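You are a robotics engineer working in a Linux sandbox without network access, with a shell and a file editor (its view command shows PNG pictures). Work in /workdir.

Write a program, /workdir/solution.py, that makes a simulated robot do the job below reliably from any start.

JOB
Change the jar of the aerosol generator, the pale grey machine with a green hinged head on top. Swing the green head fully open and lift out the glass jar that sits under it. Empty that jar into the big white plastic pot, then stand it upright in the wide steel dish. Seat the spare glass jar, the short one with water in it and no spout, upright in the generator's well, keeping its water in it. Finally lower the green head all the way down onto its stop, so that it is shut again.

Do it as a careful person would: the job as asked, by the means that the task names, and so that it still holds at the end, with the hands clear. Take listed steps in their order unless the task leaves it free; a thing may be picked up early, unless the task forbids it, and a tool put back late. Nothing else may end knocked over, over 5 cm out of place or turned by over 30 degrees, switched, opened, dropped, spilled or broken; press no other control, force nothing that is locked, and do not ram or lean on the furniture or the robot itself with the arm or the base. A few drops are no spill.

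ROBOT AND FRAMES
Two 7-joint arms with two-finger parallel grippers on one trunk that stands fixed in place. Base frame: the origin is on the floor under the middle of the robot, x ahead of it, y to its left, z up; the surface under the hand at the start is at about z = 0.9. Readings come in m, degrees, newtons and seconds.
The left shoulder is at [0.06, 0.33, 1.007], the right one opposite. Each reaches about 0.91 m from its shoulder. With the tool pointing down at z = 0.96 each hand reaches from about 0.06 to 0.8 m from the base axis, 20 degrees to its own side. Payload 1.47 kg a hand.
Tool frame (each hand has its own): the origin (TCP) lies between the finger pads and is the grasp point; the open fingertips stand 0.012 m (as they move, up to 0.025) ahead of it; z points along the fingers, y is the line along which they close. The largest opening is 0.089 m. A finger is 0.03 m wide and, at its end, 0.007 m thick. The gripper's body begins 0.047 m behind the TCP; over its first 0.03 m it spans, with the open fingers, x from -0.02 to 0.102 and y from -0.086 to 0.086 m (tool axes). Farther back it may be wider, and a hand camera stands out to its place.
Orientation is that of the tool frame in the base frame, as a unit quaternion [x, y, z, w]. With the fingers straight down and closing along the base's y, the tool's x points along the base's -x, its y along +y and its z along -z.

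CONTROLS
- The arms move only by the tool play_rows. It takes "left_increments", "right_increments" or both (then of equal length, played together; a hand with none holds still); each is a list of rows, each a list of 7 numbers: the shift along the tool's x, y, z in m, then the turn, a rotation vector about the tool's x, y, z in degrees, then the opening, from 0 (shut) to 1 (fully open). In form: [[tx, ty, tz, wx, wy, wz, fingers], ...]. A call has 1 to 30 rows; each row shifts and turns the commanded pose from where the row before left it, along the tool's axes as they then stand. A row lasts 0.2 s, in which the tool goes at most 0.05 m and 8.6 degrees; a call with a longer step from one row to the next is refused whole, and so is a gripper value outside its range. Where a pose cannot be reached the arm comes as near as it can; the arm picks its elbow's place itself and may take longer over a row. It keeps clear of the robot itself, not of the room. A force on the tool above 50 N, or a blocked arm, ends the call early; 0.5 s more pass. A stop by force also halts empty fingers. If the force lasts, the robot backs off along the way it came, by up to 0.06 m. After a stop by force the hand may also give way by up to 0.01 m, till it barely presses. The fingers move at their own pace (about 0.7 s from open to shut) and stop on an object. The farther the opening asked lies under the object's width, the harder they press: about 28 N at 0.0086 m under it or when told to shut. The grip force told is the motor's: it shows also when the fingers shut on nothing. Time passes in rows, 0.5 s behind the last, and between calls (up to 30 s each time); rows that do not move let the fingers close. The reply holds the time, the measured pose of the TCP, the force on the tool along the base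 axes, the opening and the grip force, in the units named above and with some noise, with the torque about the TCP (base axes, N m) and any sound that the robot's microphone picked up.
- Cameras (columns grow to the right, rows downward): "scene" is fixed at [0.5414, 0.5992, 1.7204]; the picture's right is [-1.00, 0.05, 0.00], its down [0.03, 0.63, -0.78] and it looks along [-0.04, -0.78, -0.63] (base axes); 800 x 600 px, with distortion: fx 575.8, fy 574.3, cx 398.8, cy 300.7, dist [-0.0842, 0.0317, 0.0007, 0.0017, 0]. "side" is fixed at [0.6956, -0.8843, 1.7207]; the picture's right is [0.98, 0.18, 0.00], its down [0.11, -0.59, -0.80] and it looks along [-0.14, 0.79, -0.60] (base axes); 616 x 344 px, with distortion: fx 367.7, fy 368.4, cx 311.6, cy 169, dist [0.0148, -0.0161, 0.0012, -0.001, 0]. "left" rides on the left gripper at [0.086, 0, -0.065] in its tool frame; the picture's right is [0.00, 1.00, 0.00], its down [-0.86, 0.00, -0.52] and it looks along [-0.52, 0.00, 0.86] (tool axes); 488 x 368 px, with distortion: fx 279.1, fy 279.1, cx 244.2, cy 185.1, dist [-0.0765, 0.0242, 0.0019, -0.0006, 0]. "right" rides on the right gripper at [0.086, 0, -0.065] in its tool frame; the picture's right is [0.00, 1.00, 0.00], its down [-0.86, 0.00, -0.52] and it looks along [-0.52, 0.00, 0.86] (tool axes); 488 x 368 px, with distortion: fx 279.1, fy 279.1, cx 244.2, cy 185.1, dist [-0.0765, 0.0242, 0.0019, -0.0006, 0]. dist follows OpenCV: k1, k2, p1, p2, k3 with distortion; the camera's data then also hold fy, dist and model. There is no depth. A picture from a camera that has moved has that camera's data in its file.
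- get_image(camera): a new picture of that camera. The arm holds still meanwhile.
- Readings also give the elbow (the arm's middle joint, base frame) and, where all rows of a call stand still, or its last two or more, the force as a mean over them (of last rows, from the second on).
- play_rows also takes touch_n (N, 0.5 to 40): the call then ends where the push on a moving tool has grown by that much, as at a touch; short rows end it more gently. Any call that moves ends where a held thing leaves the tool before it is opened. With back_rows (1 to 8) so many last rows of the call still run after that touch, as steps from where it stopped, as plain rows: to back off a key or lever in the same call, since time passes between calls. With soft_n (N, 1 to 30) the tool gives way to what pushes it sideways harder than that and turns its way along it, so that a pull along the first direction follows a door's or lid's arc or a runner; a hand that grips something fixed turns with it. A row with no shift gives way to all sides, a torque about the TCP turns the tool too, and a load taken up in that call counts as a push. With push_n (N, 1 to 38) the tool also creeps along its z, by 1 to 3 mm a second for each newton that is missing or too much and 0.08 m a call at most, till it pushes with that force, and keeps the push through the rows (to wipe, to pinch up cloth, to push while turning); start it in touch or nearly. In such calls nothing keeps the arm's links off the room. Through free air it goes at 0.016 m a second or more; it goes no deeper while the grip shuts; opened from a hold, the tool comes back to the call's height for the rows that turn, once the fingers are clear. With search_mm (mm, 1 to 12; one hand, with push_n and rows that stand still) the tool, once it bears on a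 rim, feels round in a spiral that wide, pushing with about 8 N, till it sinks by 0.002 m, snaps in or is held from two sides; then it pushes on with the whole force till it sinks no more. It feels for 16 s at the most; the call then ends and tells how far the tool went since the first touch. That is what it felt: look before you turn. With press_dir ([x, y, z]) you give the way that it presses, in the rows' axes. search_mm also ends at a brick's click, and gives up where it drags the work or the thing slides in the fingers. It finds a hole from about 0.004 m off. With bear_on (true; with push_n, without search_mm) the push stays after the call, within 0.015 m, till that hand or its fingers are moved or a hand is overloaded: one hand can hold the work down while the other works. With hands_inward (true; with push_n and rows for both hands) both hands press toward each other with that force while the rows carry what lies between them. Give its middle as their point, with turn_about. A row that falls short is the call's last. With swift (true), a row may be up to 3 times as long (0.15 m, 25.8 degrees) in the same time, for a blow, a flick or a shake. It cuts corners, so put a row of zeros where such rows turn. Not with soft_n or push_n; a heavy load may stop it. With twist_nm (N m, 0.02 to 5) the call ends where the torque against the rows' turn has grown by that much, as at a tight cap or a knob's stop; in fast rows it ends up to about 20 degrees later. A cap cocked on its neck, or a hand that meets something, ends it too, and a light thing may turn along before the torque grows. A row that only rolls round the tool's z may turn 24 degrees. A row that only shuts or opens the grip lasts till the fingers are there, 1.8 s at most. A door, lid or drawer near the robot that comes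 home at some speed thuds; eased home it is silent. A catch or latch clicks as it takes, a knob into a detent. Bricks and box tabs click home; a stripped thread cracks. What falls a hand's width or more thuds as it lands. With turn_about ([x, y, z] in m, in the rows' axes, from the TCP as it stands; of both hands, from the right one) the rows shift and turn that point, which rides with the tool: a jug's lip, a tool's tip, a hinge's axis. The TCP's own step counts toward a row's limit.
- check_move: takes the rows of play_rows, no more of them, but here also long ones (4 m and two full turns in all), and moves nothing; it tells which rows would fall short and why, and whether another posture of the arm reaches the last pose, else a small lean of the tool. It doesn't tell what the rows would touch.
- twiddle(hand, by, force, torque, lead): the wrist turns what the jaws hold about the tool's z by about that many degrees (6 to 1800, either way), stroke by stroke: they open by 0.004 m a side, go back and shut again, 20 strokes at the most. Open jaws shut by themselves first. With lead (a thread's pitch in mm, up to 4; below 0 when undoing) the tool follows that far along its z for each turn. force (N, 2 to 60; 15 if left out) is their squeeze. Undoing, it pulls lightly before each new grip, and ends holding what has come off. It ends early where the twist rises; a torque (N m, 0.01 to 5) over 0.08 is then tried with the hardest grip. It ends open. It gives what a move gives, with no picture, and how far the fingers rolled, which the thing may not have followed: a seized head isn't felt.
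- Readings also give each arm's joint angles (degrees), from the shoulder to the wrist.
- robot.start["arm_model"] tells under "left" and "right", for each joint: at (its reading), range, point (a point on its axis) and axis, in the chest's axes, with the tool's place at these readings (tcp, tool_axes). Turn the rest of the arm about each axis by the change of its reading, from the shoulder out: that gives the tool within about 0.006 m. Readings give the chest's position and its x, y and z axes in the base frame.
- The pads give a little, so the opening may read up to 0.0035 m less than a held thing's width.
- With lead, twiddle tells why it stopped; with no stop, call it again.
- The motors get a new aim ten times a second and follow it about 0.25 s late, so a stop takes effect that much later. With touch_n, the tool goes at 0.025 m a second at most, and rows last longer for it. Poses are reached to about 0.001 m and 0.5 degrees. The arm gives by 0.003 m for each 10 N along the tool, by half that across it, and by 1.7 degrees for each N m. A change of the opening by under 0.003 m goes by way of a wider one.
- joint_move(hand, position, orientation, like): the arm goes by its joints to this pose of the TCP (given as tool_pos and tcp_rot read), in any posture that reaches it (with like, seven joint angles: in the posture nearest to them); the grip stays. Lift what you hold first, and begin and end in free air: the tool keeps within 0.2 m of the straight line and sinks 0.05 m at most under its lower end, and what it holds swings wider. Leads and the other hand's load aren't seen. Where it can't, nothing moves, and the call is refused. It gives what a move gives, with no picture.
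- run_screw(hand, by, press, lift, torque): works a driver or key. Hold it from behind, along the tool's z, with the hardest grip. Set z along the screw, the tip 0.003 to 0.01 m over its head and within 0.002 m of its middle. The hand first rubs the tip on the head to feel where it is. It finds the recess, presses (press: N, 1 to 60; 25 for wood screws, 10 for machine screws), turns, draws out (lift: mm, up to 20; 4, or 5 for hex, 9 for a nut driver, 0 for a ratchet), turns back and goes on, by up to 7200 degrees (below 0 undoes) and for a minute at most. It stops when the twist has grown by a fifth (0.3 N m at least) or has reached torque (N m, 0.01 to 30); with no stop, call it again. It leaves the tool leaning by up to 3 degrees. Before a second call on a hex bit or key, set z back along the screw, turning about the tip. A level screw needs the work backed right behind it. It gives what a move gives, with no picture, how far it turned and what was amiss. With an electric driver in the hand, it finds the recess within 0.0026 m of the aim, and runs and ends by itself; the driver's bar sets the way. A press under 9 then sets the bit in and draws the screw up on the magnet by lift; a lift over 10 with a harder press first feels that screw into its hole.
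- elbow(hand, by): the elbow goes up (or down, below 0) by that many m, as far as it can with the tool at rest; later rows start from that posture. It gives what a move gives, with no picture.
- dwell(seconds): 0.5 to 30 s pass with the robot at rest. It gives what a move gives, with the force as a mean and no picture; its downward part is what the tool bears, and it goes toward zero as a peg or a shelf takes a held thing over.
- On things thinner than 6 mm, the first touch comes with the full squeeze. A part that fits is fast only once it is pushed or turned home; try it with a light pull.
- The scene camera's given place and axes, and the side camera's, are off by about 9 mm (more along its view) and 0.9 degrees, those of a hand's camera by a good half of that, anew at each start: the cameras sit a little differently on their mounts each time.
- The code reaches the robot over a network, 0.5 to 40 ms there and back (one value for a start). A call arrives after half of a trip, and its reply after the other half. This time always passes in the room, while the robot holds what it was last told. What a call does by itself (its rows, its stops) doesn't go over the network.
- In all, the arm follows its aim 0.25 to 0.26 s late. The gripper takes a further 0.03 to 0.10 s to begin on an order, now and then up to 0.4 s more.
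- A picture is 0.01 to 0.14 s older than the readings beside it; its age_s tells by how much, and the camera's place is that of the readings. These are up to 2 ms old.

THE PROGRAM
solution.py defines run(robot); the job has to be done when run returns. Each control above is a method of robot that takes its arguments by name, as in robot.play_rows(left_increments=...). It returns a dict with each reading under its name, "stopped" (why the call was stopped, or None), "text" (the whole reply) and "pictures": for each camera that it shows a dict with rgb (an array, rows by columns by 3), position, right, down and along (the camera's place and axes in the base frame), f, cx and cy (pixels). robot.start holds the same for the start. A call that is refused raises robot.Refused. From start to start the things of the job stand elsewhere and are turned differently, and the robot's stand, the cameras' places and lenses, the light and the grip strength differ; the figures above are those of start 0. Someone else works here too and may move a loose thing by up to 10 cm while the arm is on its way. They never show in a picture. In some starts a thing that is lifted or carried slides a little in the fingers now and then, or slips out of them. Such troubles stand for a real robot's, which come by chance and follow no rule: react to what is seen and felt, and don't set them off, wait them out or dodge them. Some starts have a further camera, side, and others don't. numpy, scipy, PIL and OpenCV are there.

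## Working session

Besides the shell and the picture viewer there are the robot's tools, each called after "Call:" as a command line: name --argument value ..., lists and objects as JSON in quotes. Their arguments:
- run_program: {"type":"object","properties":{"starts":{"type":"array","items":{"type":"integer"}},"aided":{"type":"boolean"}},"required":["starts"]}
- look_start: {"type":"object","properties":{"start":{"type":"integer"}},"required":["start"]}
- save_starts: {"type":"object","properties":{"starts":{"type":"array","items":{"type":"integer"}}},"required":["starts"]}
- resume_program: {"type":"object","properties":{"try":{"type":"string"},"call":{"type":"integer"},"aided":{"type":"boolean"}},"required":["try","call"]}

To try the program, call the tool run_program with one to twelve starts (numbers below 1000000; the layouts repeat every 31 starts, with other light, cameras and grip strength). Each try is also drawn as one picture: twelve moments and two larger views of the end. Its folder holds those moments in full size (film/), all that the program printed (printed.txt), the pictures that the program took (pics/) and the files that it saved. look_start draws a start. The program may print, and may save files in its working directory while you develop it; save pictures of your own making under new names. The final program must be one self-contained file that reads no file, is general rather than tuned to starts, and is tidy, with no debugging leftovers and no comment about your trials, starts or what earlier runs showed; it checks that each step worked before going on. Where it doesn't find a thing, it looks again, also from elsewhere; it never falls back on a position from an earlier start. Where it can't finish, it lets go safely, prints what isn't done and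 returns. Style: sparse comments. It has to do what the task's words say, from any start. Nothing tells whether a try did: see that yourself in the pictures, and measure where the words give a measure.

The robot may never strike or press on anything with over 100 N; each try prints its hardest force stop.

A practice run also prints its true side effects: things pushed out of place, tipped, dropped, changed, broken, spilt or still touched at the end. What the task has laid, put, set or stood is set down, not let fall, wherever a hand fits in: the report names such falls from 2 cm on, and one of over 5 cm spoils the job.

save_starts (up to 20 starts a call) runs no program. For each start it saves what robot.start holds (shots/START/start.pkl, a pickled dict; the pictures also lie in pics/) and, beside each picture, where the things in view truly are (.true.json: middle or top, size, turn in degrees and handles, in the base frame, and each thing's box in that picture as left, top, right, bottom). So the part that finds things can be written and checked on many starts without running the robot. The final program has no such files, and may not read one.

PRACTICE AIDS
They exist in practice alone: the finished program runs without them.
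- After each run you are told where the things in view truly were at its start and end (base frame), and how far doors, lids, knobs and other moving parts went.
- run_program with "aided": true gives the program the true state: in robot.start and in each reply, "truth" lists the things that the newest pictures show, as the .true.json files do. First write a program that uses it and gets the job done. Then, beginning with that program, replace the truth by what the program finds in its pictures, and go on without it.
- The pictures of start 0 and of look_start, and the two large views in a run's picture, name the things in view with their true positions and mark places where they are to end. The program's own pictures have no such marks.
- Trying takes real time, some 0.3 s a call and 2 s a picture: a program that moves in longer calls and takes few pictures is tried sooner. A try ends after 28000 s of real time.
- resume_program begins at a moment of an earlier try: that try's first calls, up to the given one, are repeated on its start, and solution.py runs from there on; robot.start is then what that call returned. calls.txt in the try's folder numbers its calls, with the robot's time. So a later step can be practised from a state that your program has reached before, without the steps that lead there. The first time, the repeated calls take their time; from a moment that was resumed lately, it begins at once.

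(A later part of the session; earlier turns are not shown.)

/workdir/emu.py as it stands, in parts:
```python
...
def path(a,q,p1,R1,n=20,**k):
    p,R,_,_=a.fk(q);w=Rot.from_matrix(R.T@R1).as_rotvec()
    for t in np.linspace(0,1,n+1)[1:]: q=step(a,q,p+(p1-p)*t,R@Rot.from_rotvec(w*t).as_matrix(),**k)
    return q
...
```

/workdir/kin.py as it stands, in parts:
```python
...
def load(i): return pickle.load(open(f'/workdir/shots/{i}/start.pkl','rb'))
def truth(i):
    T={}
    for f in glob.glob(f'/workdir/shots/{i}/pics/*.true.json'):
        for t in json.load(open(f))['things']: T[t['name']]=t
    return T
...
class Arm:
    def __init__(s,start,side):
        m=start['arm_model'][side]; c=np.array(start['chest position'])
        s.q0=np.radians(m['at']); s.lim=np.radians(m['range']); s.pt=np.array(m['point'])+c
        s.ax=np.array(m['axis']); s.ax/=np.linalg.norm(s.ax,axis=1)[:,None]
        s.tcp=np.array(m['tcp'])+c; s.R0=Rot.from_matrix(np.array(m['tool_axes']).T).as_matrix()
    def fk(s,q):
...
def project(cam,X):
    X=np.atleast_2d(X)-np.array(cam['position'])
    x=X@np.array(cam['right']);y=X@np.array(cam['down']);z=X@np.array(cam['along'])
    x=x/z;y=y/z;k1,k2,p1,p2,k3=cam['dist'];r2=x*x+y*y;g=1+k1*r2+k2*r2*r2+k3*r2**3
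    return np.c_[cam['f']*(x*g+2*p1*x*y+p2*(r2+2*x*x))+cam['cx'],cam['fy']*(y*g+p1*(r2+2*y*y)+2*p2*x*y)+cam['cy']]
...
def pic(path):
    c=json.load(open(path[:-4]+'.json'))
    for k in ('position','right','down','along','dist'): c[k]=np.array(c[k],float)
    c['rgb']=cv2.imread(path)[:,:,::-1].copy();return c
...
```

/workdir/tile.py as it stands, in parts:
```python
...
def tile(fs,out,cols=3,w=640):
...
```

View /workdir/view/t.png

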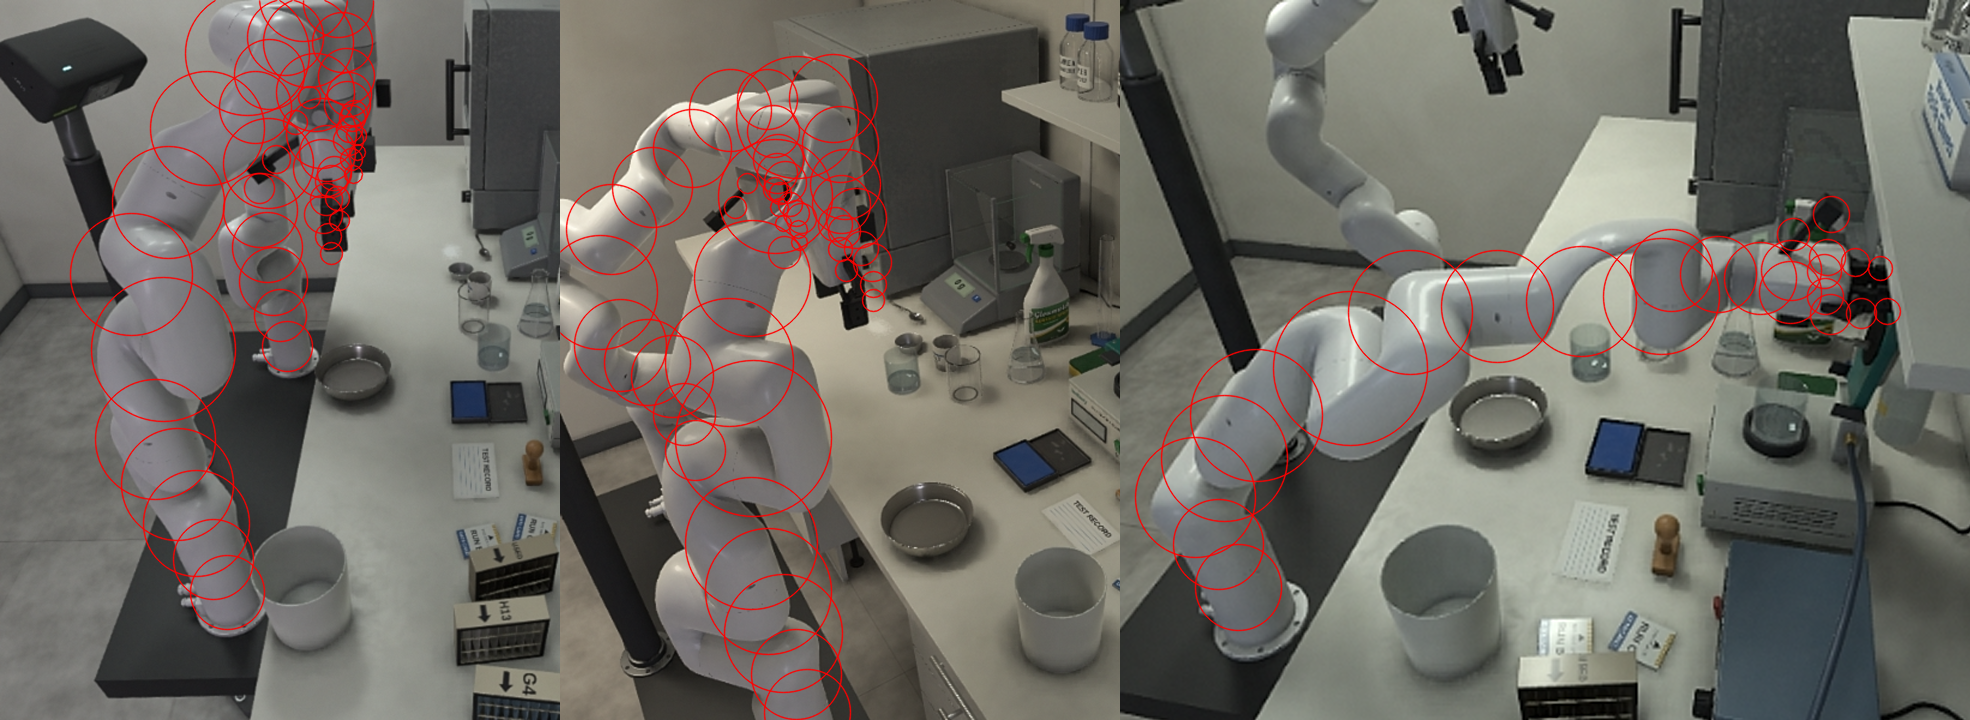

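```bash
mkdir -p /workdir/src && cd /workdir && cat > src/a_core.py <<'E'
"""Changes the jar of the aerosol generator."""
import cv2
import numpy as np
from scipy import ndimage
from scipy.optimize import least_squares
from scipy.spatial.transform import Rotation

TABLE = 0.9
UP = np.array([0.0, 0.0, 1.0])
SIDES = ("left", "right")

JAR_R, JAR_H = 0.034, 0.079
POT_R, POT_H = 0.061, 0.13
DISH_R, DISH_H, DISH_FLOOR = 0.074, 0.042, 0.003

# The generator's frame: origin in the middle of the well's floor, x toward the hinge.
WELL_H = 0.1
RING_R, RING_H = 0.045, 0.016
PIVOT = np.array([0.089, 0.0, 0.09])
PINCH = np.array([-0.069, 0.0, 0.094])
TAB_WIDTH = 0.036
HEAD_OPEN = 100.0

MAX_OPENING = 0.0886
GRIP_HEIGHT = 0.052
CARRY_Z = 1.09


class Failure(Exception):
    pass


# ---------------------------------------------------------------- geometry

def vec(x, y, z):
    return np.stack(np.broadcast_arrays(x, y, z), -1).astype(float)


def heading(azimuth):
    a = np.radians(azimuth)
    return vec(np.cos(a), np.sin(a), 0.0)


def turn(axis, degrees):
    return Rotation.from_rotvec(np.asarray(axis) * np.radians(degrees)[..., None]).as_matrix()


def apply(rot, v):
    return (rot @ np.asarray(v)[..., None])[..., 0]


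def facing(azimuth, pitch):
    """Tool axes with the fingers closing level and the camera on top; pitch is downward."""
    a, p = np.radians(azimuth), np.radians(pitch)
    x = vec(np.sin(p) * np.cos(a), np.sin(p) * np.sin(a), np.cos(p))
    z = vec(np.cos(p) * np.cos(a), np.cos(p) * np.sin(a), -np.sin(p))
    return np.stack([x, np.cross(z, x), z], -1)


def rotvec(rot):
    return Rotation.from_matrix(rot).as_rotvec()


def wrap(degrees):
    return (np.asarray(degrees) + 180.0) % 360.0 - 180.0


def tip_ahead(opening):
    """How far the fingertips stand ahead of the TCP; they swing on 55 mm links."""
    return np.sqrt(0.055 ** 2 - (0.0355 - (MAX_OPENING - opening) / 2) ** 2) - 0.030


def line(a, b):
    """The straight path between two poses, as a function on 0..1."""
    spin = rotvec(np.swapaxes(a[1], -1, -2) @ b[1])
    return lambda t: (a[0] + (b[0] - a[0]) * t, a[1] @ Rotation.from_rotvec(spin * t).as_matrix())


def steps_for(path, step, degrees):
    poses = [path(t) for t in np.linspace(0, 1, 7)]
    most = 0.0
    for (p0, r0), (p1, r1) in zip(poses, poses[1:]):
        angle = np.linalg.norm(rotvec(np.swapaxes(r0, -1, -2) @ r1), axis=-1).max()
        most = max(most, np.linalg.norm(p1 - p0, axis=-1).max() / step, np.degrees(angle) / degrees)
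    return max(1, int(np.ceil(6 * most)))


class Generator:
    def __init__(self, well, yaw):
        self.well, self.yaw = np.array(well, float), float(yaw)
        self.axes = turn(UP, self.yaw)

    def point(self, local):
        return self.well + np.asarray(local) @ self.axes.T

    def head_point(self, local, angle):
        return self.point(PIVOT + (np.asarray(local) - PIVOT) @ turn([0, 1, 0], angle).T)

    def pinch_pose(self, angle, back=0.0, tilt=12.0):
        """The fingertips on the tab's edges; the tab swivels between them as the head swings."""
        rot = facing(self.yaw, tilt * (1 - angle / HEAD_OPEN) - 3.0 * angle / HEAD_OPEN)
        return self.head_point(PINCH, angle) - rot[..., 2] * (tip_ahead(TAB_WIDTH) - 0.007 + back), rot


class Grasp:
    """A jar in the fingers: the tool's pitch with the jar upright, and the TCP from the jar's foot."""

    def __init__(self, pitch, ahead=0.0, height=GRIP_HEIGHT):
        self.pitch, self.ahead, self.height = pitch, ahead, height

    def pose(self, foot, azimuth, back=0.0):
        rot = facing(azimuth, self.pitch)
        return foot + heading(azimuth) * self.ahead + UP * self.height - rot[..., 2] * back, rot

    def carry(self, foot0, azimuth0, foot1, azimuth1):
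        return lambda t: self.pose(foot0 + (foot1 - foot0) * t, azimuth0 + (azimuth1 - azimuth0) * t)

    def pouring(self, pot, azimuth, aside, tilt):
        """The jar tipped about its lip over the pot, `aside` degrees off the way the hand points."""
        way = heading(azimuth + aside)
        lip = pot + UP * (POT_H + max(JAR_H * np.cos(np.radians(tilt)) + 0.025, 0.05)) - way * 0.012
        p, rot = self.pose(lip - UP * JAR_H - way * JAR_R, azimuth)
        tip = turn(np.cross(UP, way), tilt)
        return lip + apply(tip, p - lip), tip @ rot


# ---------------------------------------------------------------- arm model and planning

# Balls round the links: link, middle from the shoulder with all joints at zero, radius.
LINK_BALLS = np.array([
    [0, 0, 0, -0.2, 0.06], [0, 0, 0, -0.1, 0.056], [1, 0, 0, 0, 0.062],
    [2, 0, 0.06, 0, 0.058], [2, 0, 0.07, 0.06, 0.05], [2, 0, 0.035, 0.125, 0.058], [2, 0, 0, 0.19, 0.056],
    [3, 0.02, 0.01, 0.25, 0.055], [3, 0.052, 0, 0.293, 0.058],
    [4, 0.052, -0.06, 0.293, 0.052], [4, 0.03, -0.065, 0.35, 0.048], [4, -0.01, -0.03, 0.41, 0.055],
    [4, -0.025, 0, 0.45, 0.052],
    [5, -0.025, 0, 0.52, 0.05], [5, -0.025, 0.04, 0.58, 0.042], [5, -0.025, 0.04, 0.635, 0.047],
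    [6, -0.025, -0.01, 0.635, 0.048], [6, -0.065, 0, 0.635, 0.046], [6, -0.101, 0, 0.625, 0.046],
    [6, -0.101, 0, 0.68, 0.045]])
# Balls round the hand in the tool frame.
HAND_BALLS = np.array(
    [[0, 0, -0.15, 0.043], [0.088, 0, -0.074, 0.02], [0.06, 0, -0.11, 0.018]]
    + [[0, s * y, z, r] for s in (1, -1) for y, z, r in (
        (0.02, -0.108, 0.038), (0.064, -0.062, 0.022), (0.026, -0.068, 0.021),
        (0.056, -0.03, 0.016), (0.046, -0.002, 0.014))])
MAST_BALLS = np.array([[-0.06, 0, z, 0.04] for z in np.arange(0.8, 1.55, 0.06)] + [[-0.03, 0, 1.62, 0.12]])


class Arm:
    """Kinematics for many postures at once (rows of q, in radians)."""

    def __init__(self, start, side):
        model = start["arm_model"][side]
        chest_axes = np.array(start["chest axes"]).T
        chest = np.array(start["chest position"])
        self.zero = np.radians(model["at"])
        self.low, self.high = np.radians(model["range"]).T
        self.points = np.array(model["point"]) @ chest_axes.T + chest
        axes = np.array(model["axis"]) @ chest_axes.T
        self.axes = axes / np.linalg.norm(axes, axis=1)[:, None]
        self.cross = np.array([np.cross(np.eye(3), a) for a in self.axes])
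        self.tcp = chest_axes @ model["tcp"] + chest
        self.tool = Rotation.from_matrix(chest_axes @ np.array(model["tool_axes"]).T).as_matrix()
        self.shoulder = self.points[1]
        self.link = np.r_[LINK_BALLS[:, 0].astype(int), [7] * len(HAND_BALLS)]
        self.radii = np.r_[LINK_BALLS[:, 4], HAND_BALLS[:, 3]]
        rots, shifts = self.frames(np.zeros((1, 7)))
        links = LINK_BALLS[:, 0].astype(int)
        middles = LINK_BALLS[:, 1:4] + self.shoulder - shifts[0, links]
        self.middles = np.r_[apply(np.swapaxes(rots[0, links], 1, 2), middles),
                             self.tcp + HAND_BALLS[:, :3] @ self.tool.T]

    def frames(self, q):
        rots, shifts = [np.broadcast_to(np.eye(3), (len(q), 3, 3))], [np.zeros((len(q), 3))]
        for i, k in enumerate(self.cross):
            a = (q[:, i] - self.zero[i])[:, None, None]
            rots.append(rots[-1] @ (np.eye(3) + np.sin(a) * k + (1 - np.cos(a)) * (k @ k)))
            shifts.append(shifts[-1] + (rots[-2] - rots[-1]) @ self.points[i])
        return np.stack(rots, 1), np.stack(shifts, 1)

    def pose(self, q):
        rots, shifts = self.frames(q)
        return rots[:, 7] @ self.tcp + shifts[:, 7], rots[:, 7] @ self.tool

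    def balls(self, q):
        rots, shifts = self.frames(q)
        return np.einsum("nbij,bj->nbi", rots[:, self.link], self.middles) + shifts[:, self.link]

    def toward(self, q, pose, rounds=2, damping=1e-5):
        """Least-change steps to a pose, as the robot takes them; gives the postures and their misses."""
        for k in range(rounds + 1):
            rots, shifts = self.frames(q)
            p = rots[:, 7] @ self.tcp + shifts[:, 7]
            delta = pose[1] @ np.swapaxes(rots[:, 7] @ self.tool, 1, 2)
            spin = Rotation.from_matrix(delta).as_rotvec()
            error = np.c_[pose[0] - p, spin]
            if k == rounds:
                return q, np.linalg.norm(error * [1, 1, 1, 0.2, 0.2, 0.2], axis=1)
            axes = np.einsum("nbij,bj->nbi", rots[:, :7], self.axes)
            points = np.einsum("nbij,bj->nbi", rots[:, :7], self.points) + shifts[:, :7]
            jt = np.concatenate([np.cross(axes, p[:, None] - points), axes], 2)
            dq = apply(jt, np.linalg.solve(np.swapaxes(jt, 1, 2) @ jt + damping * np.eye(6), error[..., None])[..., 0])
            dq /= np.maximum(1.0, np.abs(dq).max(1, keepdims=True) / 0.6)
            q = np.clip(q + dq, self.low, self.high)

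    def postures(self, pose, count, rng):
        """Postures for a pose (or for `count` poses) from random beginnings, and which of them reach it."""
        q = np.radians(rng.uniform([-110, -60, -90, 20, -170, -60, -150], [110, 80, 90, 165, 170, 140, 150], (count, 7)))
        q, _ = self.toward(q, pose, 14, 3e-3)
        q, miss = self.toward(q, pose, 6)
        return q, miss < 3e-4


def box_distance(points, low, high):
    d = np.maximum(np.asarray(low) - points, points - np.asarray(high))
    return np.linalg.norm(np.maximum(d, 0), axis=-1) + np.minimum(d.max(-1), 0)


class Room:
    """What the arms have to keep clear of."""
    CELL = 0.01
    CORNER = np.array([0.1, -0.9, TABLE])
    SHAPE = (90, 180, 45)

    def __init__(self):
        self.generator = None
        self.head_open = False
        self.vessels = {}
        self.clutter = None

    def distance(self, points, ignore=()):
        d = box_distance(points, [0.14, -2, 0], [2, 2, TABLE])
        if self.clutter is None:
            d = np.minimum(d, box_distance(points, [0.16, -2, 0], [2, 2, TABLE + 0.15]))
            return np.minimum(d, 0.55 - points[..., 0])
        cells = (points - self.CORNER) / self.CELL - 0.5
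        outside = np.linalg.norm(cells - np.clip(cells, 0, np.array(self.SHAPE) - 1), axis=-1) * self.CELL
        field = ndimage.map_coordinates(self.clutter, np.moveaxis(cells, -1, 0), order=1, mode="nearest")
        d = np.minimum(d, field + outside)
        local = (points - self.generator.well) @ self.generator.axes
        boxes = [([-0.09, -0.09, -0.1], [0.115, 0.09, 0.0]),  # body
                 ([0.055, -0.05, 0.0], [0.115, 0.05, 0.11]),  # hinge post
                 ([0.045, -2, 0.37], [1, 2, 1]),  # shelf
                 ([0.2, -2, -1], [1, 2, 1]),  # wall
                 ([-0.28, 0.7, -1], [1, 2, 1])]  # tall apparatus at the bench's far end
        if "head" not in ignore:
            boxes += ([([0.09, -0.042, 0.09], [0.14, 0.042, 0.255]), ([0.025, -0.005, 0.16], [0.1, 0.005, 0.19])]
                      if self.head_open else [([-0.078, -0.042, 0.0], [0.095, 0.042, 0.125])])
        for low, high in boxes:
            d = np.minimum(d, box_distance(local, low, high))
        for name, (foot, radius, height) in self.vessels.items():
            if name not in ignore:
                side = np.linalg.norm(points[..., :2] - foot[:2], axis=-1) - radius
                top = points[..., 2] - foot[2] - height
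                d = np.minimum(d, np.hypot(np.maximum(side, 0), np.maximum(top, 0))
                               + np.minimum(np.maximum(side, top), 0))
        return d


class Plans:
    """Candidate ways of doing a move, each followed through the arm model and given a cost."""
    TOO_COSTLY = 8.0

    def __init__(self, arm, room, others, q, **choices):
        self.arm, self.room, self.others = arm, room, others
        self.q = q
        self.choices = dict(choices, first=q)
        self.worst = np.zeros((len(q), 4))
        self.extra = np.zeros(len(q))

    def __getitem__(self, name):
        return self.choices[name]

    def cost(self):
        return ((self.worst ** 2) @ [4.0, 2.0, 2.0, 1.0] + self.extra
                + self.TOO_COSTLY * (self.worst[:, :3].max(1) >= 1))

    def select(self, index):
        self.q, self.worst, self.extra = self.q[index], self.worst[index], self.extra[index]
        self.choices = {name: values[index] for name, values in self.choices.items()}

    def keep(self, count):
        self.select(np.argsort(self.cost())[:count])

    def branch(self, times):
        self.select(np.repeat(np.arange(len(self.q)), times))
        return len(self.q)

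    def best(self):
        cost = self.cost()
        k = int(np.argmin(cost))
        return dict({name: values[k] for name, values in self.choices.items()}, cost=cost[k], worst=self.worst[k])

    def crowding(self, q, ignore=(), loaded=False):
        """Nearness to the room, to the robot itself and to the joints' ends; 1 means touching."""
        arm = self.arm
        balls, radii, link = arm.balls(q), arm.radii, arm.link
        if loaded:
            balls = np.concatenate([balls, balls[:, [-1, -6]].mean(1, keepdims=True)], 1)
            radii, link = np.r_[radii, 0.05], np.r_[link, 7]
        moving = link >= 2
        moving[len(arm.link):] = loaded == "clear"
        gaps = self.room.distance(balls[:, moving], ignore) - radii[moving]
        room = (1 - gaps / np.where(link[moving] == 7, 0.02, 0.045)).max(1)

        def gap(a, ra, b, rb):
            square = (a ** 2).sum(-1)[..., None] + (b ** 2).sum(-1)[..., None, :] - 2 * a @ np.swapaxes(b, -1, -2)
            return (np.sqrt(np.maximum(square, 0)) - ra[:, None] - rb).min((1, 2))

        own = np.minimum(gap(balls[:, link >= 5], radii[link >= 5], balls[:, link <= 2], radii[link <= 2]),
                         gap(balls[:, link == 7], radii[link == 7], balls[:, link == 3], radii[link == 3]))
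        own = np.minimum(own, gap(balls[:, link >= 3], radii[link >= 3], self.others[:, :3], self.others[:, 3]) - 0.01)
        wrist = gap(balls[:, link == 7][:, 1:], radii[link == 7][1:], balls[:, link == 5], radii[link == 5])
        ends = np.degrees(np.minimum(q - arm.low, arm.high - q)).min(1)
        return np.c_[room, np.maximum(1 - (own - 0.01) / 0.05, 1 - wrist / 0.03), 1 - (ends - 3) / 22].clip(0)

    def check(self, **context):
        self.worst[:, :3] = np.maximum(self.worst[:, :3], self.crowding(self.q, **context))

    def follow(self, path, **context):
        count = steps_for(path, 0.03, 7.0)
        last = path(0.0)
        for t in np.linspace(0, 1, count + 1)[1:]:
            pose = path(t)
            q, miss = self.arm.toward(self.q, pose)
            moved = np.linalg.norm(q - self.q, axis=1)
            size = (np.linalg.norm(pose[0] - last[0], axis=-1) / 0.2 + 0.02
                    + np.linalg.norm(rotvec(np.swapaxes(last[1], -1, -2) @ pose[1]), axis=-1))
            self.q, last = q, pose
            self.extra += 0.015 * moved + np.where(miss > 0.0015, self.TOO_COSTLY, 0)
            self.worst[:, 3] = np.maximum(self.worst[:, 3], (moved / size - 2.5) / 5)
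            self.check(**context)
E
cat > ov2.py <<'E'
import sys; sys.path.insert(0,'src')
import a_core as A
from kin import *
def draw(c,X,Rr,k=2):
    im=cv2.resize(c['rgb'][:,:,::-1],None,fx=k,fy=k,interpolation=cv2.INTER_CUBIC)
    for x,r in zip(X,Rr):
        z=(x-c['position'])@c['along']
        if z<.1: continue
        u=project(c,x)[0]*k;cv2.circle(im,(int(u[0]),int(u[1])),int(r/z*c['f']*k),(0,0,255),1,cv2.LINE_AA)
    return im
ims=[]
for i,k,sl in((8,1.2,np.s_[:720,:520]),(7,1.2,np.s_[:720,560:])):
    d=load(i);X=[A.MAST_BALLS[:,:3]];Rr=[A.MAST_BALLS[:,3]]
    for h in('left','right'):
        a=A.Arm(d,h);X.append(a.balls(np.radians([d[h+'_joint angles']]))[0]);Rr.append(a.radii)
    ims.append(draw(d['pictures']['scene'],np.vstack(X),np.concatenate(Rr),k)[sl])
d=load(0);c=pic('runs/004_start0/pics/049_side.png');a=A.Arm(d,'right');l=A.Arm(d,'left')
X=np.vstack([a.balls(np.radians([[9.5,40.2,14.8,53.6,-107.3,21.6,98.3]]))[0],l.balls(np.radians([[-26.4, -38.9, -0.2, 93.1, 5.0, 117.0, -23.6]]))[0],A.MAST_BALLS[:,:3]])
ims.append(draw(c,X,np.r_[a.radii,l.radii,A.MAST_BALLS[:,3]],2.1)[:720,100:1000])
cv2.imwrite('view/t.png',np.hstack(ims))
E
python3 ov2.py
```

```text
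(no output)
```

View /workdir/view/t.png

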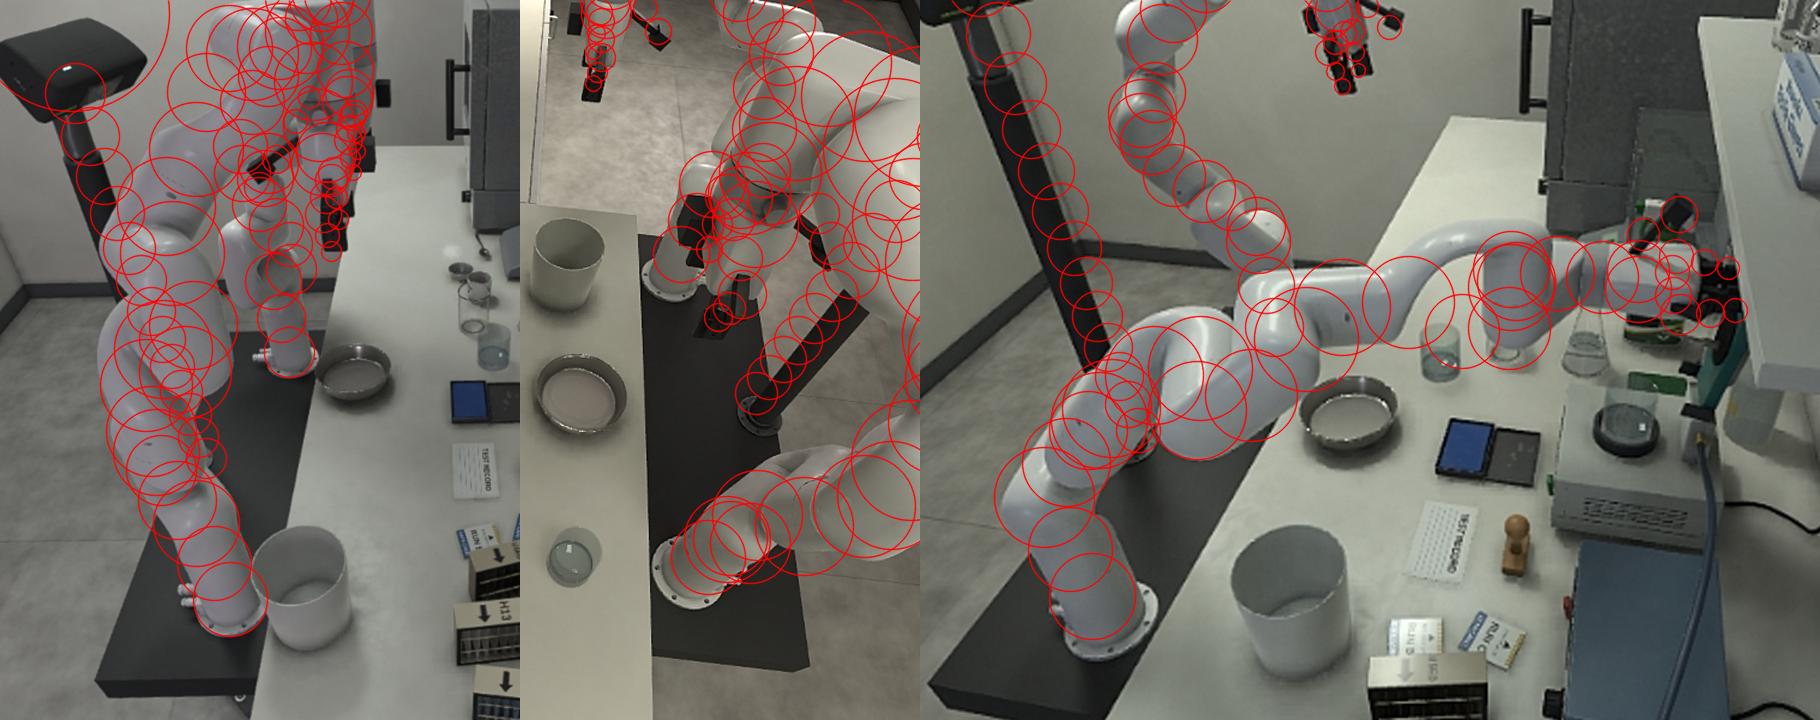

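```bash
cd /workdir && cat > ov3.py <<'E'
from kin import *
ims=[]
for i,cam,h in((0,'scene','left'),(8,'scene','right'),(20,'scene','right'),(18,'scene','left')):
    d=load(i);c=d['pictures'][cam];p=np.array(d[h+'_tool_pos']);R=Rot.from_quat(d[h+'_tcp_rot']).as_matrix()
    u0=project(c,p+R@[0,0,-.1])[0].astype(int);k=3
    big=cv2.copyMakeBorder(c['rgb'][:,:,::-1],200,200,200,200,cv2.BORDER_CONSTANT)
    im=cv2.resize(big[u0[1]+80:u0[1]+320,u0[0]+120:u0[0]+280],None,fx=k,fy=k,interpolation=cv2.INTER_CUBIC)
    f=lambda X:tuple(((project(c,p+R@X)[0]-u0+[80,120]+.5)*k).astype(int).tolist())
    for x in(-.08,-.04,0,.04,.08): cv2.line(im,f([x,0,0]),f([x,0,-.2]),(0,0,255),1)
    for z in(0,-.04,-.08,-.12,-.16,-.2): cv2.line(im,f([-.08,0,z]),f([.08,0,z]),(0,0,255),1)
    ims.append(im)
cv2.imwrite('view/t.png',np.hstack(ims))
E
python3 ov3.py
```

```text
(no output)
```

View /workdir/view/t.png

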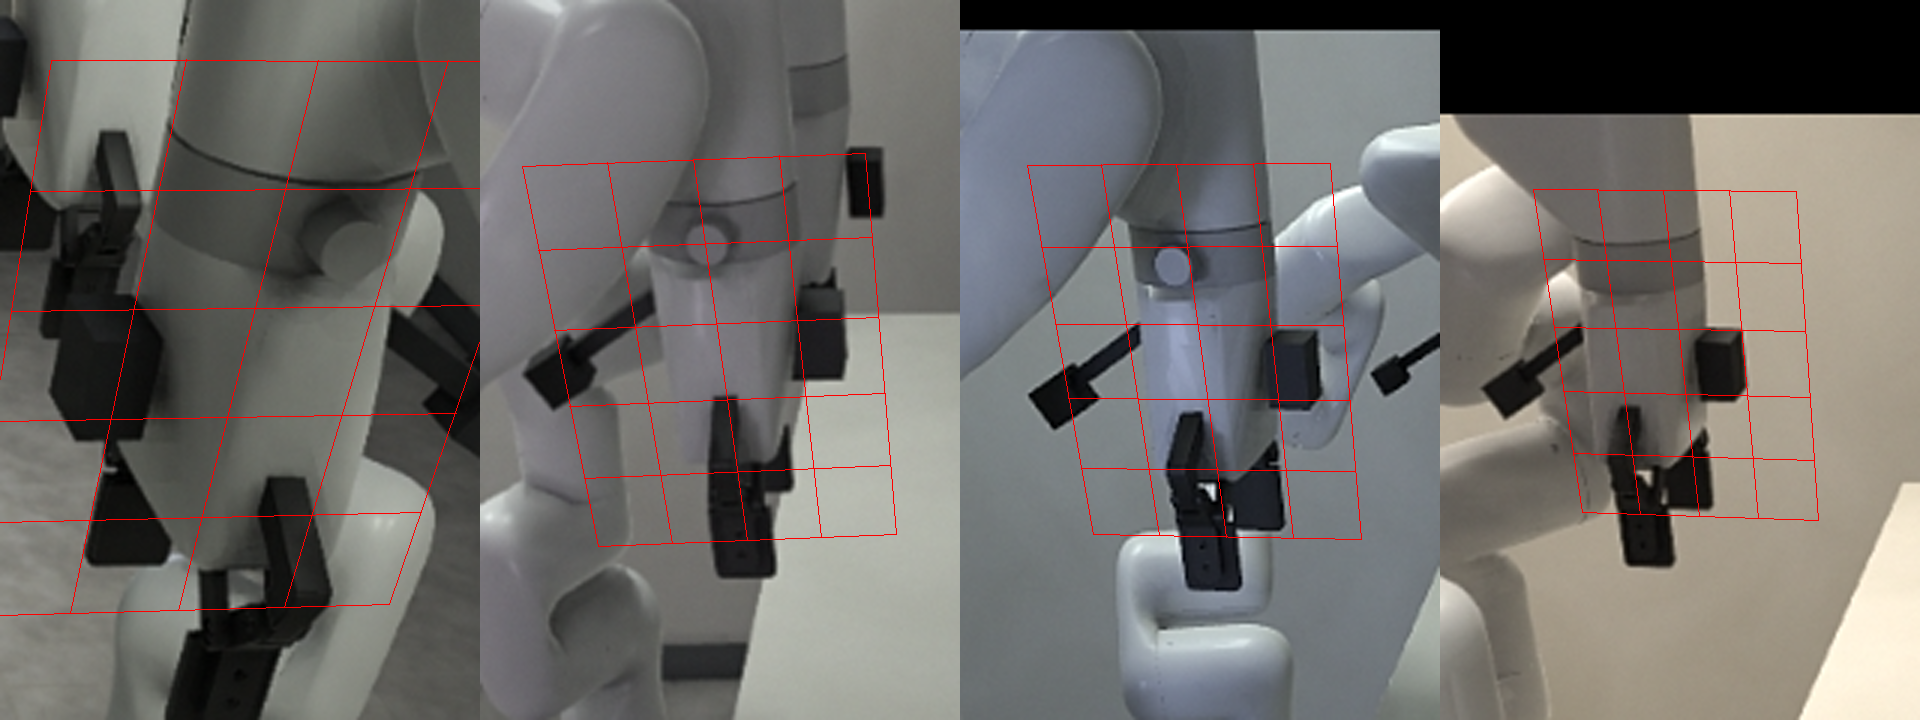

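```bash
cd /workdir && python3 - <<'E'
s=open('src/a_core.py').read()
s=s.replace("[5, -0.025, 0.04, 0.58, 0.042], [5, -0.025, 0.04, 0.635, 0.047]","[5, -0.025, -0.04, 0.58, 0.042], [5, -0.025, -0.04, 0.635, 0.047]")
s=s.replace("[6, -0.025, -0.01, 0.635, 0.048]","[6, -0.025, 0.005, 0.635, 0.048]")
s=s.replace("[[0, 0, -0.15, 0.043], [0.088, 0, -0.074, 0.02], [0.06, 0, -0.11, 0.018]]","[[0, 0, -0.16, 0.047], [0.092, 0, -0.076, 0.02], [0.06, 0, -0.105, 0.016], [-0.044, 0, -0.102, 0.022]]")
s=s.replace("[[-0.06, 0, z, 0.04] for z in np.arange(0.8, 1.55, 0.06)] + [[-0.03, 0, 1.62, 0.12]]","[[-0.08, 0, z, 0.04] for z in np.arange(0.8, 1.5, 0.06)] + [[-0.07, 0, 1.56, 0.12]]")
s=s.replace("def __init__(self, pitch, ahead=0.0, height=GRIP_HEIGHT):","def __init__(self, pitch, ahead=-0.003, height=GRIP_HEIGHT):")
s=s.replace("return foot + heading(azimuth) * self.ahead + UP * self.height - rot[..., 2] * back, rot","return foot + heading(azimuth) * self.ahead + UP * self.height - rot[..., 2] * back, rot")
s=s.replace("CARRY_Z = 1.09","CARRY_Z = 1.075")
open('src/a_core.py','w').write(s)
E
cat > src/c_hand.py <<'E'


# ---------------------------------------------------------------- one hand

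class Hand:
    def __init__(self, job, side):
        self.job, self.robot, self.side = job, job.robot, side
        self.arm = Arm(job.robot.start, side)
        self.sign = 1 if side == "left" else -1
        self.fingers = 1.0
        self.aim = self.pose
        self.mount = np.zeros(6)
        self.parked = False
        self.grasp = None

    def read(self, name):
        return np.array(self.job.reading[f"{self.side}_{name}"], float)

    @property
    def pose(self):
        return self.read("tool_pos"), Rotation.from_quat(self.read("tcp_rot")).as_matrix()

    @property
    def q(self):
        return np.radians(self.read("joint angles"))

    @property
    def opening(self):
        return float(self.read("opening"))

    @property
    def azimuth(self):
        across = self.aim[1][:, 1]
        return float(np.degrees(np.arctan2(across[0], -across[1])))

    def park_posture(self):
        return np.radians([-70.0, -25.0, 0.0, 85.0, 0.0, 115.0, 0.0])

    def balls(self, q=None):
        return np.c_[self.arm.balls((self.q if q is None else q)[None])[0], self.arm.radii]

    def rest(self, seconds=0.5):
        self.job.reading = self.robot.dwell(seconds=seconds)

    def play(self, rows, **options):
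        self.job.reading = self.robot.play_rows(**{self.side + "_increments": rows}, **options)
        return self.job.reading["stopped"]

    def set_fingers(self, width):
        self.fingers = float(np.clip(width / MAX_OPENING, 0, 1))
        self.play([[0, 0, 0, 0, 0, 0, self.fingers]] * 3)

    def rows(self, path, step, degrees):
        count = steps_for(path, step, degrees)
        times = np.linspace(0, 1, count + 1)
        if count > 2:
            pace = np.r_[0.3, 0.7, np.ones(count - 1), 0.7, 0.3]
            times = np.r_[0, np.cumsum(pace)] / pace.sum()
        poses = [self.aim] + [path(t) for t in times[1:]]
        rows = []
        for a, b in zip(poses, poses[1:]):
            piece = line(a, b)
            parts = steps_for(piece, 0.049, 8.5)
            for k in range(parts):
                (p0, r0), (p1, r1) = piece(k / parts), piece((k + 1) / parts)
                row = [*(r0.T @ (p1 - p0)), *np.degrees(rotvec(r0.T @ r1)), self.fingers]
                rows.append(([float(v) for v in row], (p1, r1)))
        return rows

    def move(self, path, step=0.03, degrees=6.0, touch=None):
        """Follows a path (or goes straight to a pose); tells whether it got to the end."""
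        rows = self.rows(path if callable(path) else line(self.aim, path), step, degrees)
        options = {"touch_n": touch} if touch else {}
        for k in range(0, len(rows), 30):
            stopped = self.play([row for row, _ in rows[k:k + 30]], **options)
            self.aim = rows[k:k + 30][-1][1]
            p, rot = self.pose
            if (stopped or "out of reach" in self.job.reading["text"] or np.linalg.norm(p - self.aim[0]) > 0.012
                    or np.linalg.norm(rotvec(rot.T @ self.aim[1])) > 0.1):
                self.rest()
                self.aim = self.pose
                return False
        return True

    def must(self, path, **options):
        if not self.move(path, **options):
            raise Failure(f"the {self.side} arm was stopped on its way")

    def shifted(self, shift):
        return self.aim[0] + shift, self.aim[1]

    def backed(self, distance):
        return self.shifted(-self.aim[1][:, 2] * distance)

    def travel(self, goal):
        """Goes to a posture by the joints, by a detour if the direct way is crowded."""
        start, count = self.q, 300
        if np.abs(goal - start).max() < 0.02:
            return
        spread = np.linspace(0, 1.3, count)[:, None] * [0.7, 0.7, 0.7, 0.7, 1, 0.9, 0.7]
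        via = np.clip((start + goal) / 2 + self.job.rng.normal(size=(count, 7)) * spread,
                      self.arm.low + 0.2, self.arm.high - 0.2)
        plans = self.job.plans(self, via, parked=False)
        for end in (start, goal):
            plans.extra += 0.12 * np.linalg.norm(via - end, axis=1)
            for t in np.linspace(0.04, 1, 16):
                crowding = plans.crowding(end + (via - end) * t, loaded=self.grasp is not None) * [1, 1, 0]
                plans.worst[:, :3] = np.maximum(plans.worst[:, :3], crowding)
                plans.extra += 0.1 * (crowding ** 2).sum(1)
        best = plans.best()
        self.job.note("travel", best)
        if best["worst"].max() >= 1.3:
            raise Failure(f"no free way for the {self.side} arm")
        self.parked = False
        for a, b in ((start, best["first"]), (best["first"], goal)):
            for q in self.joint_steps(a, b):
                p, rot = self.arm.pose(q[None])
                self.job.reading = self.robot.joint_move(
                    hand=self.side, position=p[0].tolist(), orientation=Rotation.from_matrix(rot[0]).as_quat().tolist(),
                    like=np.degrees(q).tolist())
                self.aim = p[0], rot[0]
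                if self.job.reading["stopped"]:
                    self.aim = self.pose
                    raise Failure(f"the {self.side} arm was stopped on its way")

    def joint_steps(self, a, b):
        """Cuts a turn of the joints into pieces in which the tool runs nearly straight."""
        t = np.linspace(0, 1, 9)[:, None]
        p, _ = self.arm.pose(a + (b - a) * t)
        bow = np.linalg.norm(p - (p[0] + (p[-1] - p[0]) * t), axis=1).max()
        sag = min(p[0, 2], p[-1, 2]) - p[:, 2].min()
        if bow < 0.1 and sag < 0.03 and np.abs(b - a).max() < 1.6:
            return [b]
        return self.joint_steps(a, (a + b) / 2) + self.joint_steps((a + b) / 2, b)
E
cat > src/d_plan.py <<'E'


# ---------------------------------------------------------------- ways of doing each step

def head_view(generator, angle):
    if angle < 50:
        return generator.point([-0.14, 0, 0.17]), facing(generator.yaw, 24.0)
    return generator.point([-0.03, 0, 0.235]), facing(generator.yaw, 3.0)


def swing(generator, start, end):
    return lambda t: generator.pinch_pose(start + (end - start) * t)


def above(foot, azimuth=0.0, back=0.0):
    return foot * [1, 1, 0] + UP * CARRY_Z - heading(azimuth) * back


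def well_door(generator, azimuth):
    """Where a jar's foot passes on its way into or out of the well."""
    return above(generator.well, (azimuth + generator.yaw) / 2, 0.12)


def pour_foot(pot, azimuth, aside):
    return pot + UP * (POT_H + 0.025) - heading(azimuth + aside) * (JAR_R + 0.012)


class Planner:
    POUR_TILT = 118.0
    STAND_OFF = 0.09

    def __init__(self, job):
        self.job, self.room, self.rng = job, job.room, job.rng

    def begin(self, hand, pose, count, **choices):
        q, reached = hand.arm.postures(pose, count, self.rng)
        plans = self.job.plans(hand, q, **choices)
        plans.extra += np.where(reached, 0.03 * np.linalg.norm(q - hand.q, axis=1), 100.0)
        plans.check()
        return plans

    def from_here(self, hand, **choices):
        return self.job.plans(hand, hand.q[None], parked=False, **{k: np.array([v]) for k, v in choices.items()})

    def view(self, hand, pose, **choices):
        return self.begin(hand, pose, 400, **choices).best()

    def head(self, hand, start, end):
        gen = self.room.generator
        plans = self.begin(hand, head_view(gen, start), 300)
        plans.keep(100)
        plans.follow(line(head_view(gen, start), gen.pinch_pose(start, 0.05)), ignore=("head",))
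        plans.follow(line(gen.pinch_pose(start, 0.05), gen.pinch_pose(start)), ignore=("head",))
        plans.follow(swing(gen, start, end), ignore=("head",))
        plans.follow(line(gen.pinch_pose(end), gen.pinch_pose(end, 0.05)), ignore=("head",))
        plans.follow(line(gen.pinch_pose(end, 0.05), head_view(gen, end)), ignore=("head",))
        return plans.best()

    def pick(self, hand, name, foot, azimuths, pitches, keep):
        count = 1500
        azimuth, pitch = self.rng.uniform(*azimuths, count), self.rng.uniform(*pitches, count)
        plans = self.begin(hand, Grasp(pitch).pose(foot, azimuth, 0.1), count, pick=azimuth, pitch=pitch)
        plans.keep(400)
        grasp = Grasp(plans["pitch"])
        plans.follow(line(grasp.pose(foot, plans["pick"], 0.1), grasp.pose(foot, plans["pick"])), ignore=(name,))
        plans.extra += 0.002 * (plans["pitch"] - 31) ** 2
        plans.keep(keep)
        return plans

    def old_jar(self, hand, pot, dish):
        gen = self.room.generator
        plans = self.pick(hand, "old jar", gen.well, (gen.yaw - 38, gen.yaw + 38), (24, 36), 120)
        azimuth, grasp = plans["pick"], Grasp(plans["pitch"])
        lifted = gen.well + UP * 0.03
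        plans.follow(grasp.carry(gen.well, azimuth, lifted, azimuth), ignore=("old jar",), loaded=True)
        plans.follow(grasp.carry(lifted, azimuth, well_door(gen, azimuth), azimuth), ignore=("old jar",), loaded=True)
        plans.choices.update(foot=well_door(gen, azimuth), azimuth=azimuth)
        plans.keep(60)
        self.pour(plans, pot)
        self.set_down(plans, dish)
        return plans.best()

    def carry(self, plans, foot, azimuth, loaded="clear", ignore=()):
        grasp = Grasp(plans["pitch"])
        foot = np.broadcast_to(foot, plans["foot"].shape)
        plans.follow(grasp.carry(plans["foot"], plans["azimuth"], foot, azimuth), loaded=loaded,
                     ignore=("old jar",) * (plans.choices.get("place") is None) + ignore)
        plans.choices.update(foot=foot, azimuth=azimuth)

    def pour(self, plans, pot, times=20, stand_off=STAND_OFF):
        count = plans.branch(times)
        plans.choices.update(pour=plans["azimuth"] + self.rng.uniform(-150, 150, count),
                             aside=self.rng.uniform(-75, 75, count))
        self.carry(plans, above(pot, plans["pour"], stand_off + JAR_R), plans["pour"])
        plans.keep(400)
        self.carry(plans, pour_foot(pot, plans["pour"], plans["aside"]), plans["pour"], loaded=True)
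        grasp = Grasp(plans["pitch"])
        for a, b in ((0.0, self.POUR_TILT), (self.POUR_TILT, 0.0)):
            plans.follow(lambda t: grasp.pouring(pot, plans["pour"], plans["aside"], a + (b - a) * t),
                         ignore=("old jar",), loaded=True)
            plans.keep(40)
            grasp = Grasp(plans["pitch"])
        self.carry(plans, above(plans["foot"]), plans["pour"], loaded=True)

    def set_down(self, plans, dish, times=14, stand_off=STAND_OFF):
        count = plans.branch(times)
        plans.choices["down"] = plans["azimuth"] + self.rng.uniform(-170, 170, count)
        self.carry(plans, above(dish, plans["down"], stand_off), plans["down"])
        plans.keep(200)
        self.carry(plans, dish + UP * (DISH_H + 0.03), plans["down"], loaded=True)
        self.carry(plans, dish + UP * DISH_FLOOR, plans["down"], loaded=True, ignore=("dish",))
        grasp = Grasp(plans["pitch"])
        left = grasp.pose(plans["foot"], plans["down"], 0.085)
        plans.follow(line(grasp.pose(plans["foot"], plans["down"]), left), ignore=("dish", "old jar"))
        plans.follow(line(left, (left[0] + UP * 0.07, left[1])), ignore=("dish", "old jar"))

    def spare_jar(self, hand, foot):
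        plans = self.pick(hand, "spare jar", foot, (-150, 150), (26, 38), 120)
        plans.choices.update(foot=np.tile(foot, (len(plans.q), 1)), azimuth=plans["pick"])
        self.carry(plans, above(foot), plans["pick"], loaded=True, ignore=("spare jar",))
        plans.keep(70)
        self.seat(plans)
        return plans.best()

    def seat(self, plans, times=6):
        gen = self.room.generator
        count = plans.branch(times)
        azimuth = plans.choices["seat"] = gen.yaw + self.rng.uniform(-40, 40, count)
        self.carry(plans, well_door(gen, azimuth), azimuth, ignore=("spare jar",))
        self.carry(plans, gen.well + UP * 0.03, azimuth, loaded=True, ignore=("spare jar",))
        self.carry(plans, gen.well, azimuth, loaded=True, ignore=("spare jar",))
        grasp = Grasp(plans["pitch"])
        plans.follow(line(grasp.pose(gen.well, azimuth), grasp.pose(gen.well, azimuth, 0.1)), ignore=("spare jar",))
E
sed -i 's/ignore=("old jar",) \* (plans.choices.get("place") is None) + ignore)/ignore=("old jar",) + ignore)/' src/d_plan.py
cat > tplan.py <<'E'
import sys,time
exec(open('src/a_core.py').read()+open('src/c_hand.py').read()+open('src/d_plan.py').read())
from kin import load,truth
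np.set_printoptions(precision=2,suppress=True,linewidth=200)
def true_clutter(W):
    g=np.stack(np.meshgrid(*[np.arange(n) for n in Room.SHAPE],indexing='ij'),-1)*Room.CELL+Room.CORNER+Room.CELL/2-W*[1,1,0]
    occ=np.zeros(Room.SHAPE,bool)
    for x,y,r,z in[(-.205,.29,.038,.995),(-.185,.4,.03,.96),(-.225,.505,.03,.925),(-.065,.28,.042,1.045),(.045,.37,.055,1.17),(-.125,-.15,.025,.98),(-.21,-.47,.06,1),(-.19,-.565,.06,1),(-.185,-.38,.06,1),(.13,.12,.04,1.12),(.1,.25,.03,1.15)]:
        occ|=(np.hypot(g[...,0]-x,g[...,1]-y)<r)&(g[...,2]<z)
    occ|=box_distance(g,[-.06,-.42,0],[.12,-.21,1.03])<0
    occ|=box_distance(g,[-.08,.47,0],[.2,.7,1.25])<0
    return (ndimage.distance_transform_edt(~occ)*Room.CELL-Room.CELL/2).astype(np.float32)
class R_: pass
class J:
    def __init__(s,i):
        s.robot=R_();s.robot.start=s.reading=load(i);s.rng=np.random.default_rng(0);s.room=Room()
        s.hands={h:Hand(s,h) for h in SIDES}
    def plans(s,hand,q,parked=True,**c):
        o=s.hands['left' if hand.side=='right' else 'right']
        return Plans(hand.arm,s.room,np.r_[o.balls(o.park_posture()),MAST_BALLS],q,**c)
def show(tag,b):
    print('  ',tag,'cost %.2f'%b['cost'],b['worst'],{k:int(b[k]) for k in('pitch','pick','pour','aside','down','seat') if k in b},np.degrees(b['first']).astype(int),flush=True)
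if __name__=='__main__':
  for i in map(int,sys.argv[1:]):
    j=J(i);T=truth(i);f=lambda n:np.array(T[n]['centre'][:2]+[.9])
    W=np.array(T['well of the generator']['top']);j.room.generator=Generator(W,0);j.room.clutter=true_clutter(W)
    pot,dish,sp=f('waste water pot'),f('steel parts dish'),f('spare jar')
    j.room.vessels={'pot':(pot,POT_R,POT_H),'dish':(dish,DISH_R,DISH_H),'spare jar':(sp,JAR_R,JAR_H),'old jar':(W,JAR_R,JAR_H)}
    P=Planner(j);t=time.time();print(i,W[:2],pot[:2],dish[:2],sp[:2])
    def both(fn):
        r={h:fn(j.hands[h]) for h in SIDES if np.linalg.norm((W-j.hands[h].arm.shoulder)[:2])<.86};h=min(r,key=lambda h:r[h]['cost']);return h,r[h]
    h,b=both(lambda h:P.head(h,0,100));show('open '+h[0],b);j.room.head_open=True
    h,b=both(lambda h:P.old_jar(h,pot,dish));show('old '+h[0],b);j.room.vessels['old jar']=(dish,JAR_R,JAR_H)
    h,b=both(lambda h:P.spare_jar(h,sp));show('spare '+h[0],b);print('   t',round(time.time()-t))
E
python3 -c "
import sys;sys.argv=['x'];exec(open('tplan.py').read())
j=J(0)
for h in SIDES: print(j.hands[h].arm.pose(j.hands[h].park_posture()[None])[0])"; timeout 550 python3 tplan.py 0 1 2 13 22 27
```

```text
[[0.16 0.59 1.29]]
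[[ 0.16 -0.59  1.29]]
0 [ 0.76 -0.09] [ 0.4 -0.4] [ 0.34 -0.04] [0.45 0.12]
   open r cost 0.18 [0. 0. 0. 0.] {} [-59 -39  77 121  34   7   6]
   old r cost 0.26 [0. 0. 0. 0.] {'pitch': 32, 'pick': 27, 'pour': 39, 'aside': 32, 'down': 107} [  0   4  22 114  49   5 -53]
   spare r cost 0.12 [0. 0. 0. 0.] {'pitch': 31, 'pick': 120, 'seat': 31} [   4   25   20   93   50   78 -115]
   t 9
1 [0.76 0.01] [ 0.36 -0.47] [0.29 0.03] [0.45 0.4 ]
   open l cost 0.20 [0.   0.   0.   0.03] {} [  8   1  29 106 -74  35  87]
   old r cost 0.28 [0.   0.   0.04 0.  ] {'pitch': 31, 'pick': 32, 'pour': 39, 'aside': 37, 'down': 109} [ 55  12 -28 105  63   9 -61]
   spare l cost 0.15 [0.03 0.   0.   0.  ] {'pitch': 32, 'pick': -71, 'seat': -33} [  45  -15  -89  122   36   85 -124]
   t 9
2 [0.81 0.16] [ 0.36 -0.14] [0.41 0.09] [0.54 0.34]
   open l cost 0.20 [0.   0.   0.   0.06] {} [ 113   20 -103  120   -8    0   30]
   old l cost 0.25 [0. 0. 0. 0.] {'pitch': 32, 'pick': -32, 'pour': -93, 'aside': 65, 'down': -96} [ 12  10  -3 102  62  22 -73]
   spare l cost 0.18 [0. 0. 0. 0.] {'pitch': 32, 'pick': -29, 'seat': -13} [ -70  -43   36  156   89   72 -109]
   t 5
13 [0.7  0.11] [ 0.23 -0.03] [0.23 0.3 ] [0.32 0.12]
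   open l cost 0.18 [0. 0. 0. 0.] {} [ 29   0  16 106 106 -44 -88]
   old r cost 0.46 [0.   0.21 0.   0.21] {'pitch': 29, 'pick': 32, 'pour': 148, 'aside': 23, 'down': 143} [ 65  14 -28 109  31  -2 -22]
   spare l cost 0.12 [0.   0.   0.04 0.  ] {'pitch': 31, 'pick': -149, 'seat': -30} [  23   16  -22  101   34  115 -150]
   t 9
22 [ 0.7  -0.34] [ 0.33 -0.56] [ 0.32 -0.28] [ 0.25 -0.06]
   open r cost 0.16 [0. 0. 0. 0.] {} [  2 -27  -3 145  -2  -3   0]
   old r cost 0.25 [0. 0. 0. 0.] {'pitch': 31, 'pick': 31, 'pour': 64, 'aside': -16, 'down': 145} [ 33  -9 -46 120  62  36 -89]
   spare r cost 0.11 [0. 0. 0. 0.] {'pitch': 29, 'pick': 135, 'seat': 29} [  28   -3  -20  128   42   98 -138]
   t 5
27 [0.81 0.11] [ 0.45 -0.12] [0.36 0.06] [0.47 0.3 ]
   open l cost 16.27 [0.   0.   0.   0.27] {} [108  26 -95 116  -1   2  30]
   old l cost 0.25 [0.01 0.   0.   0.  ] {'pitch': 32, 'pick': -31, 'pour': -109, 'aside': -21, 'down': -119} [ 22  12  -9 101  59  18 -65]
   spare l cost 0.13 [0.04 0.   0.   0.  ] {'pitch': 31, 'pick': -79, 'seat': -33} [  22   -2  -59  124   48   90 -130]
   t 4
```

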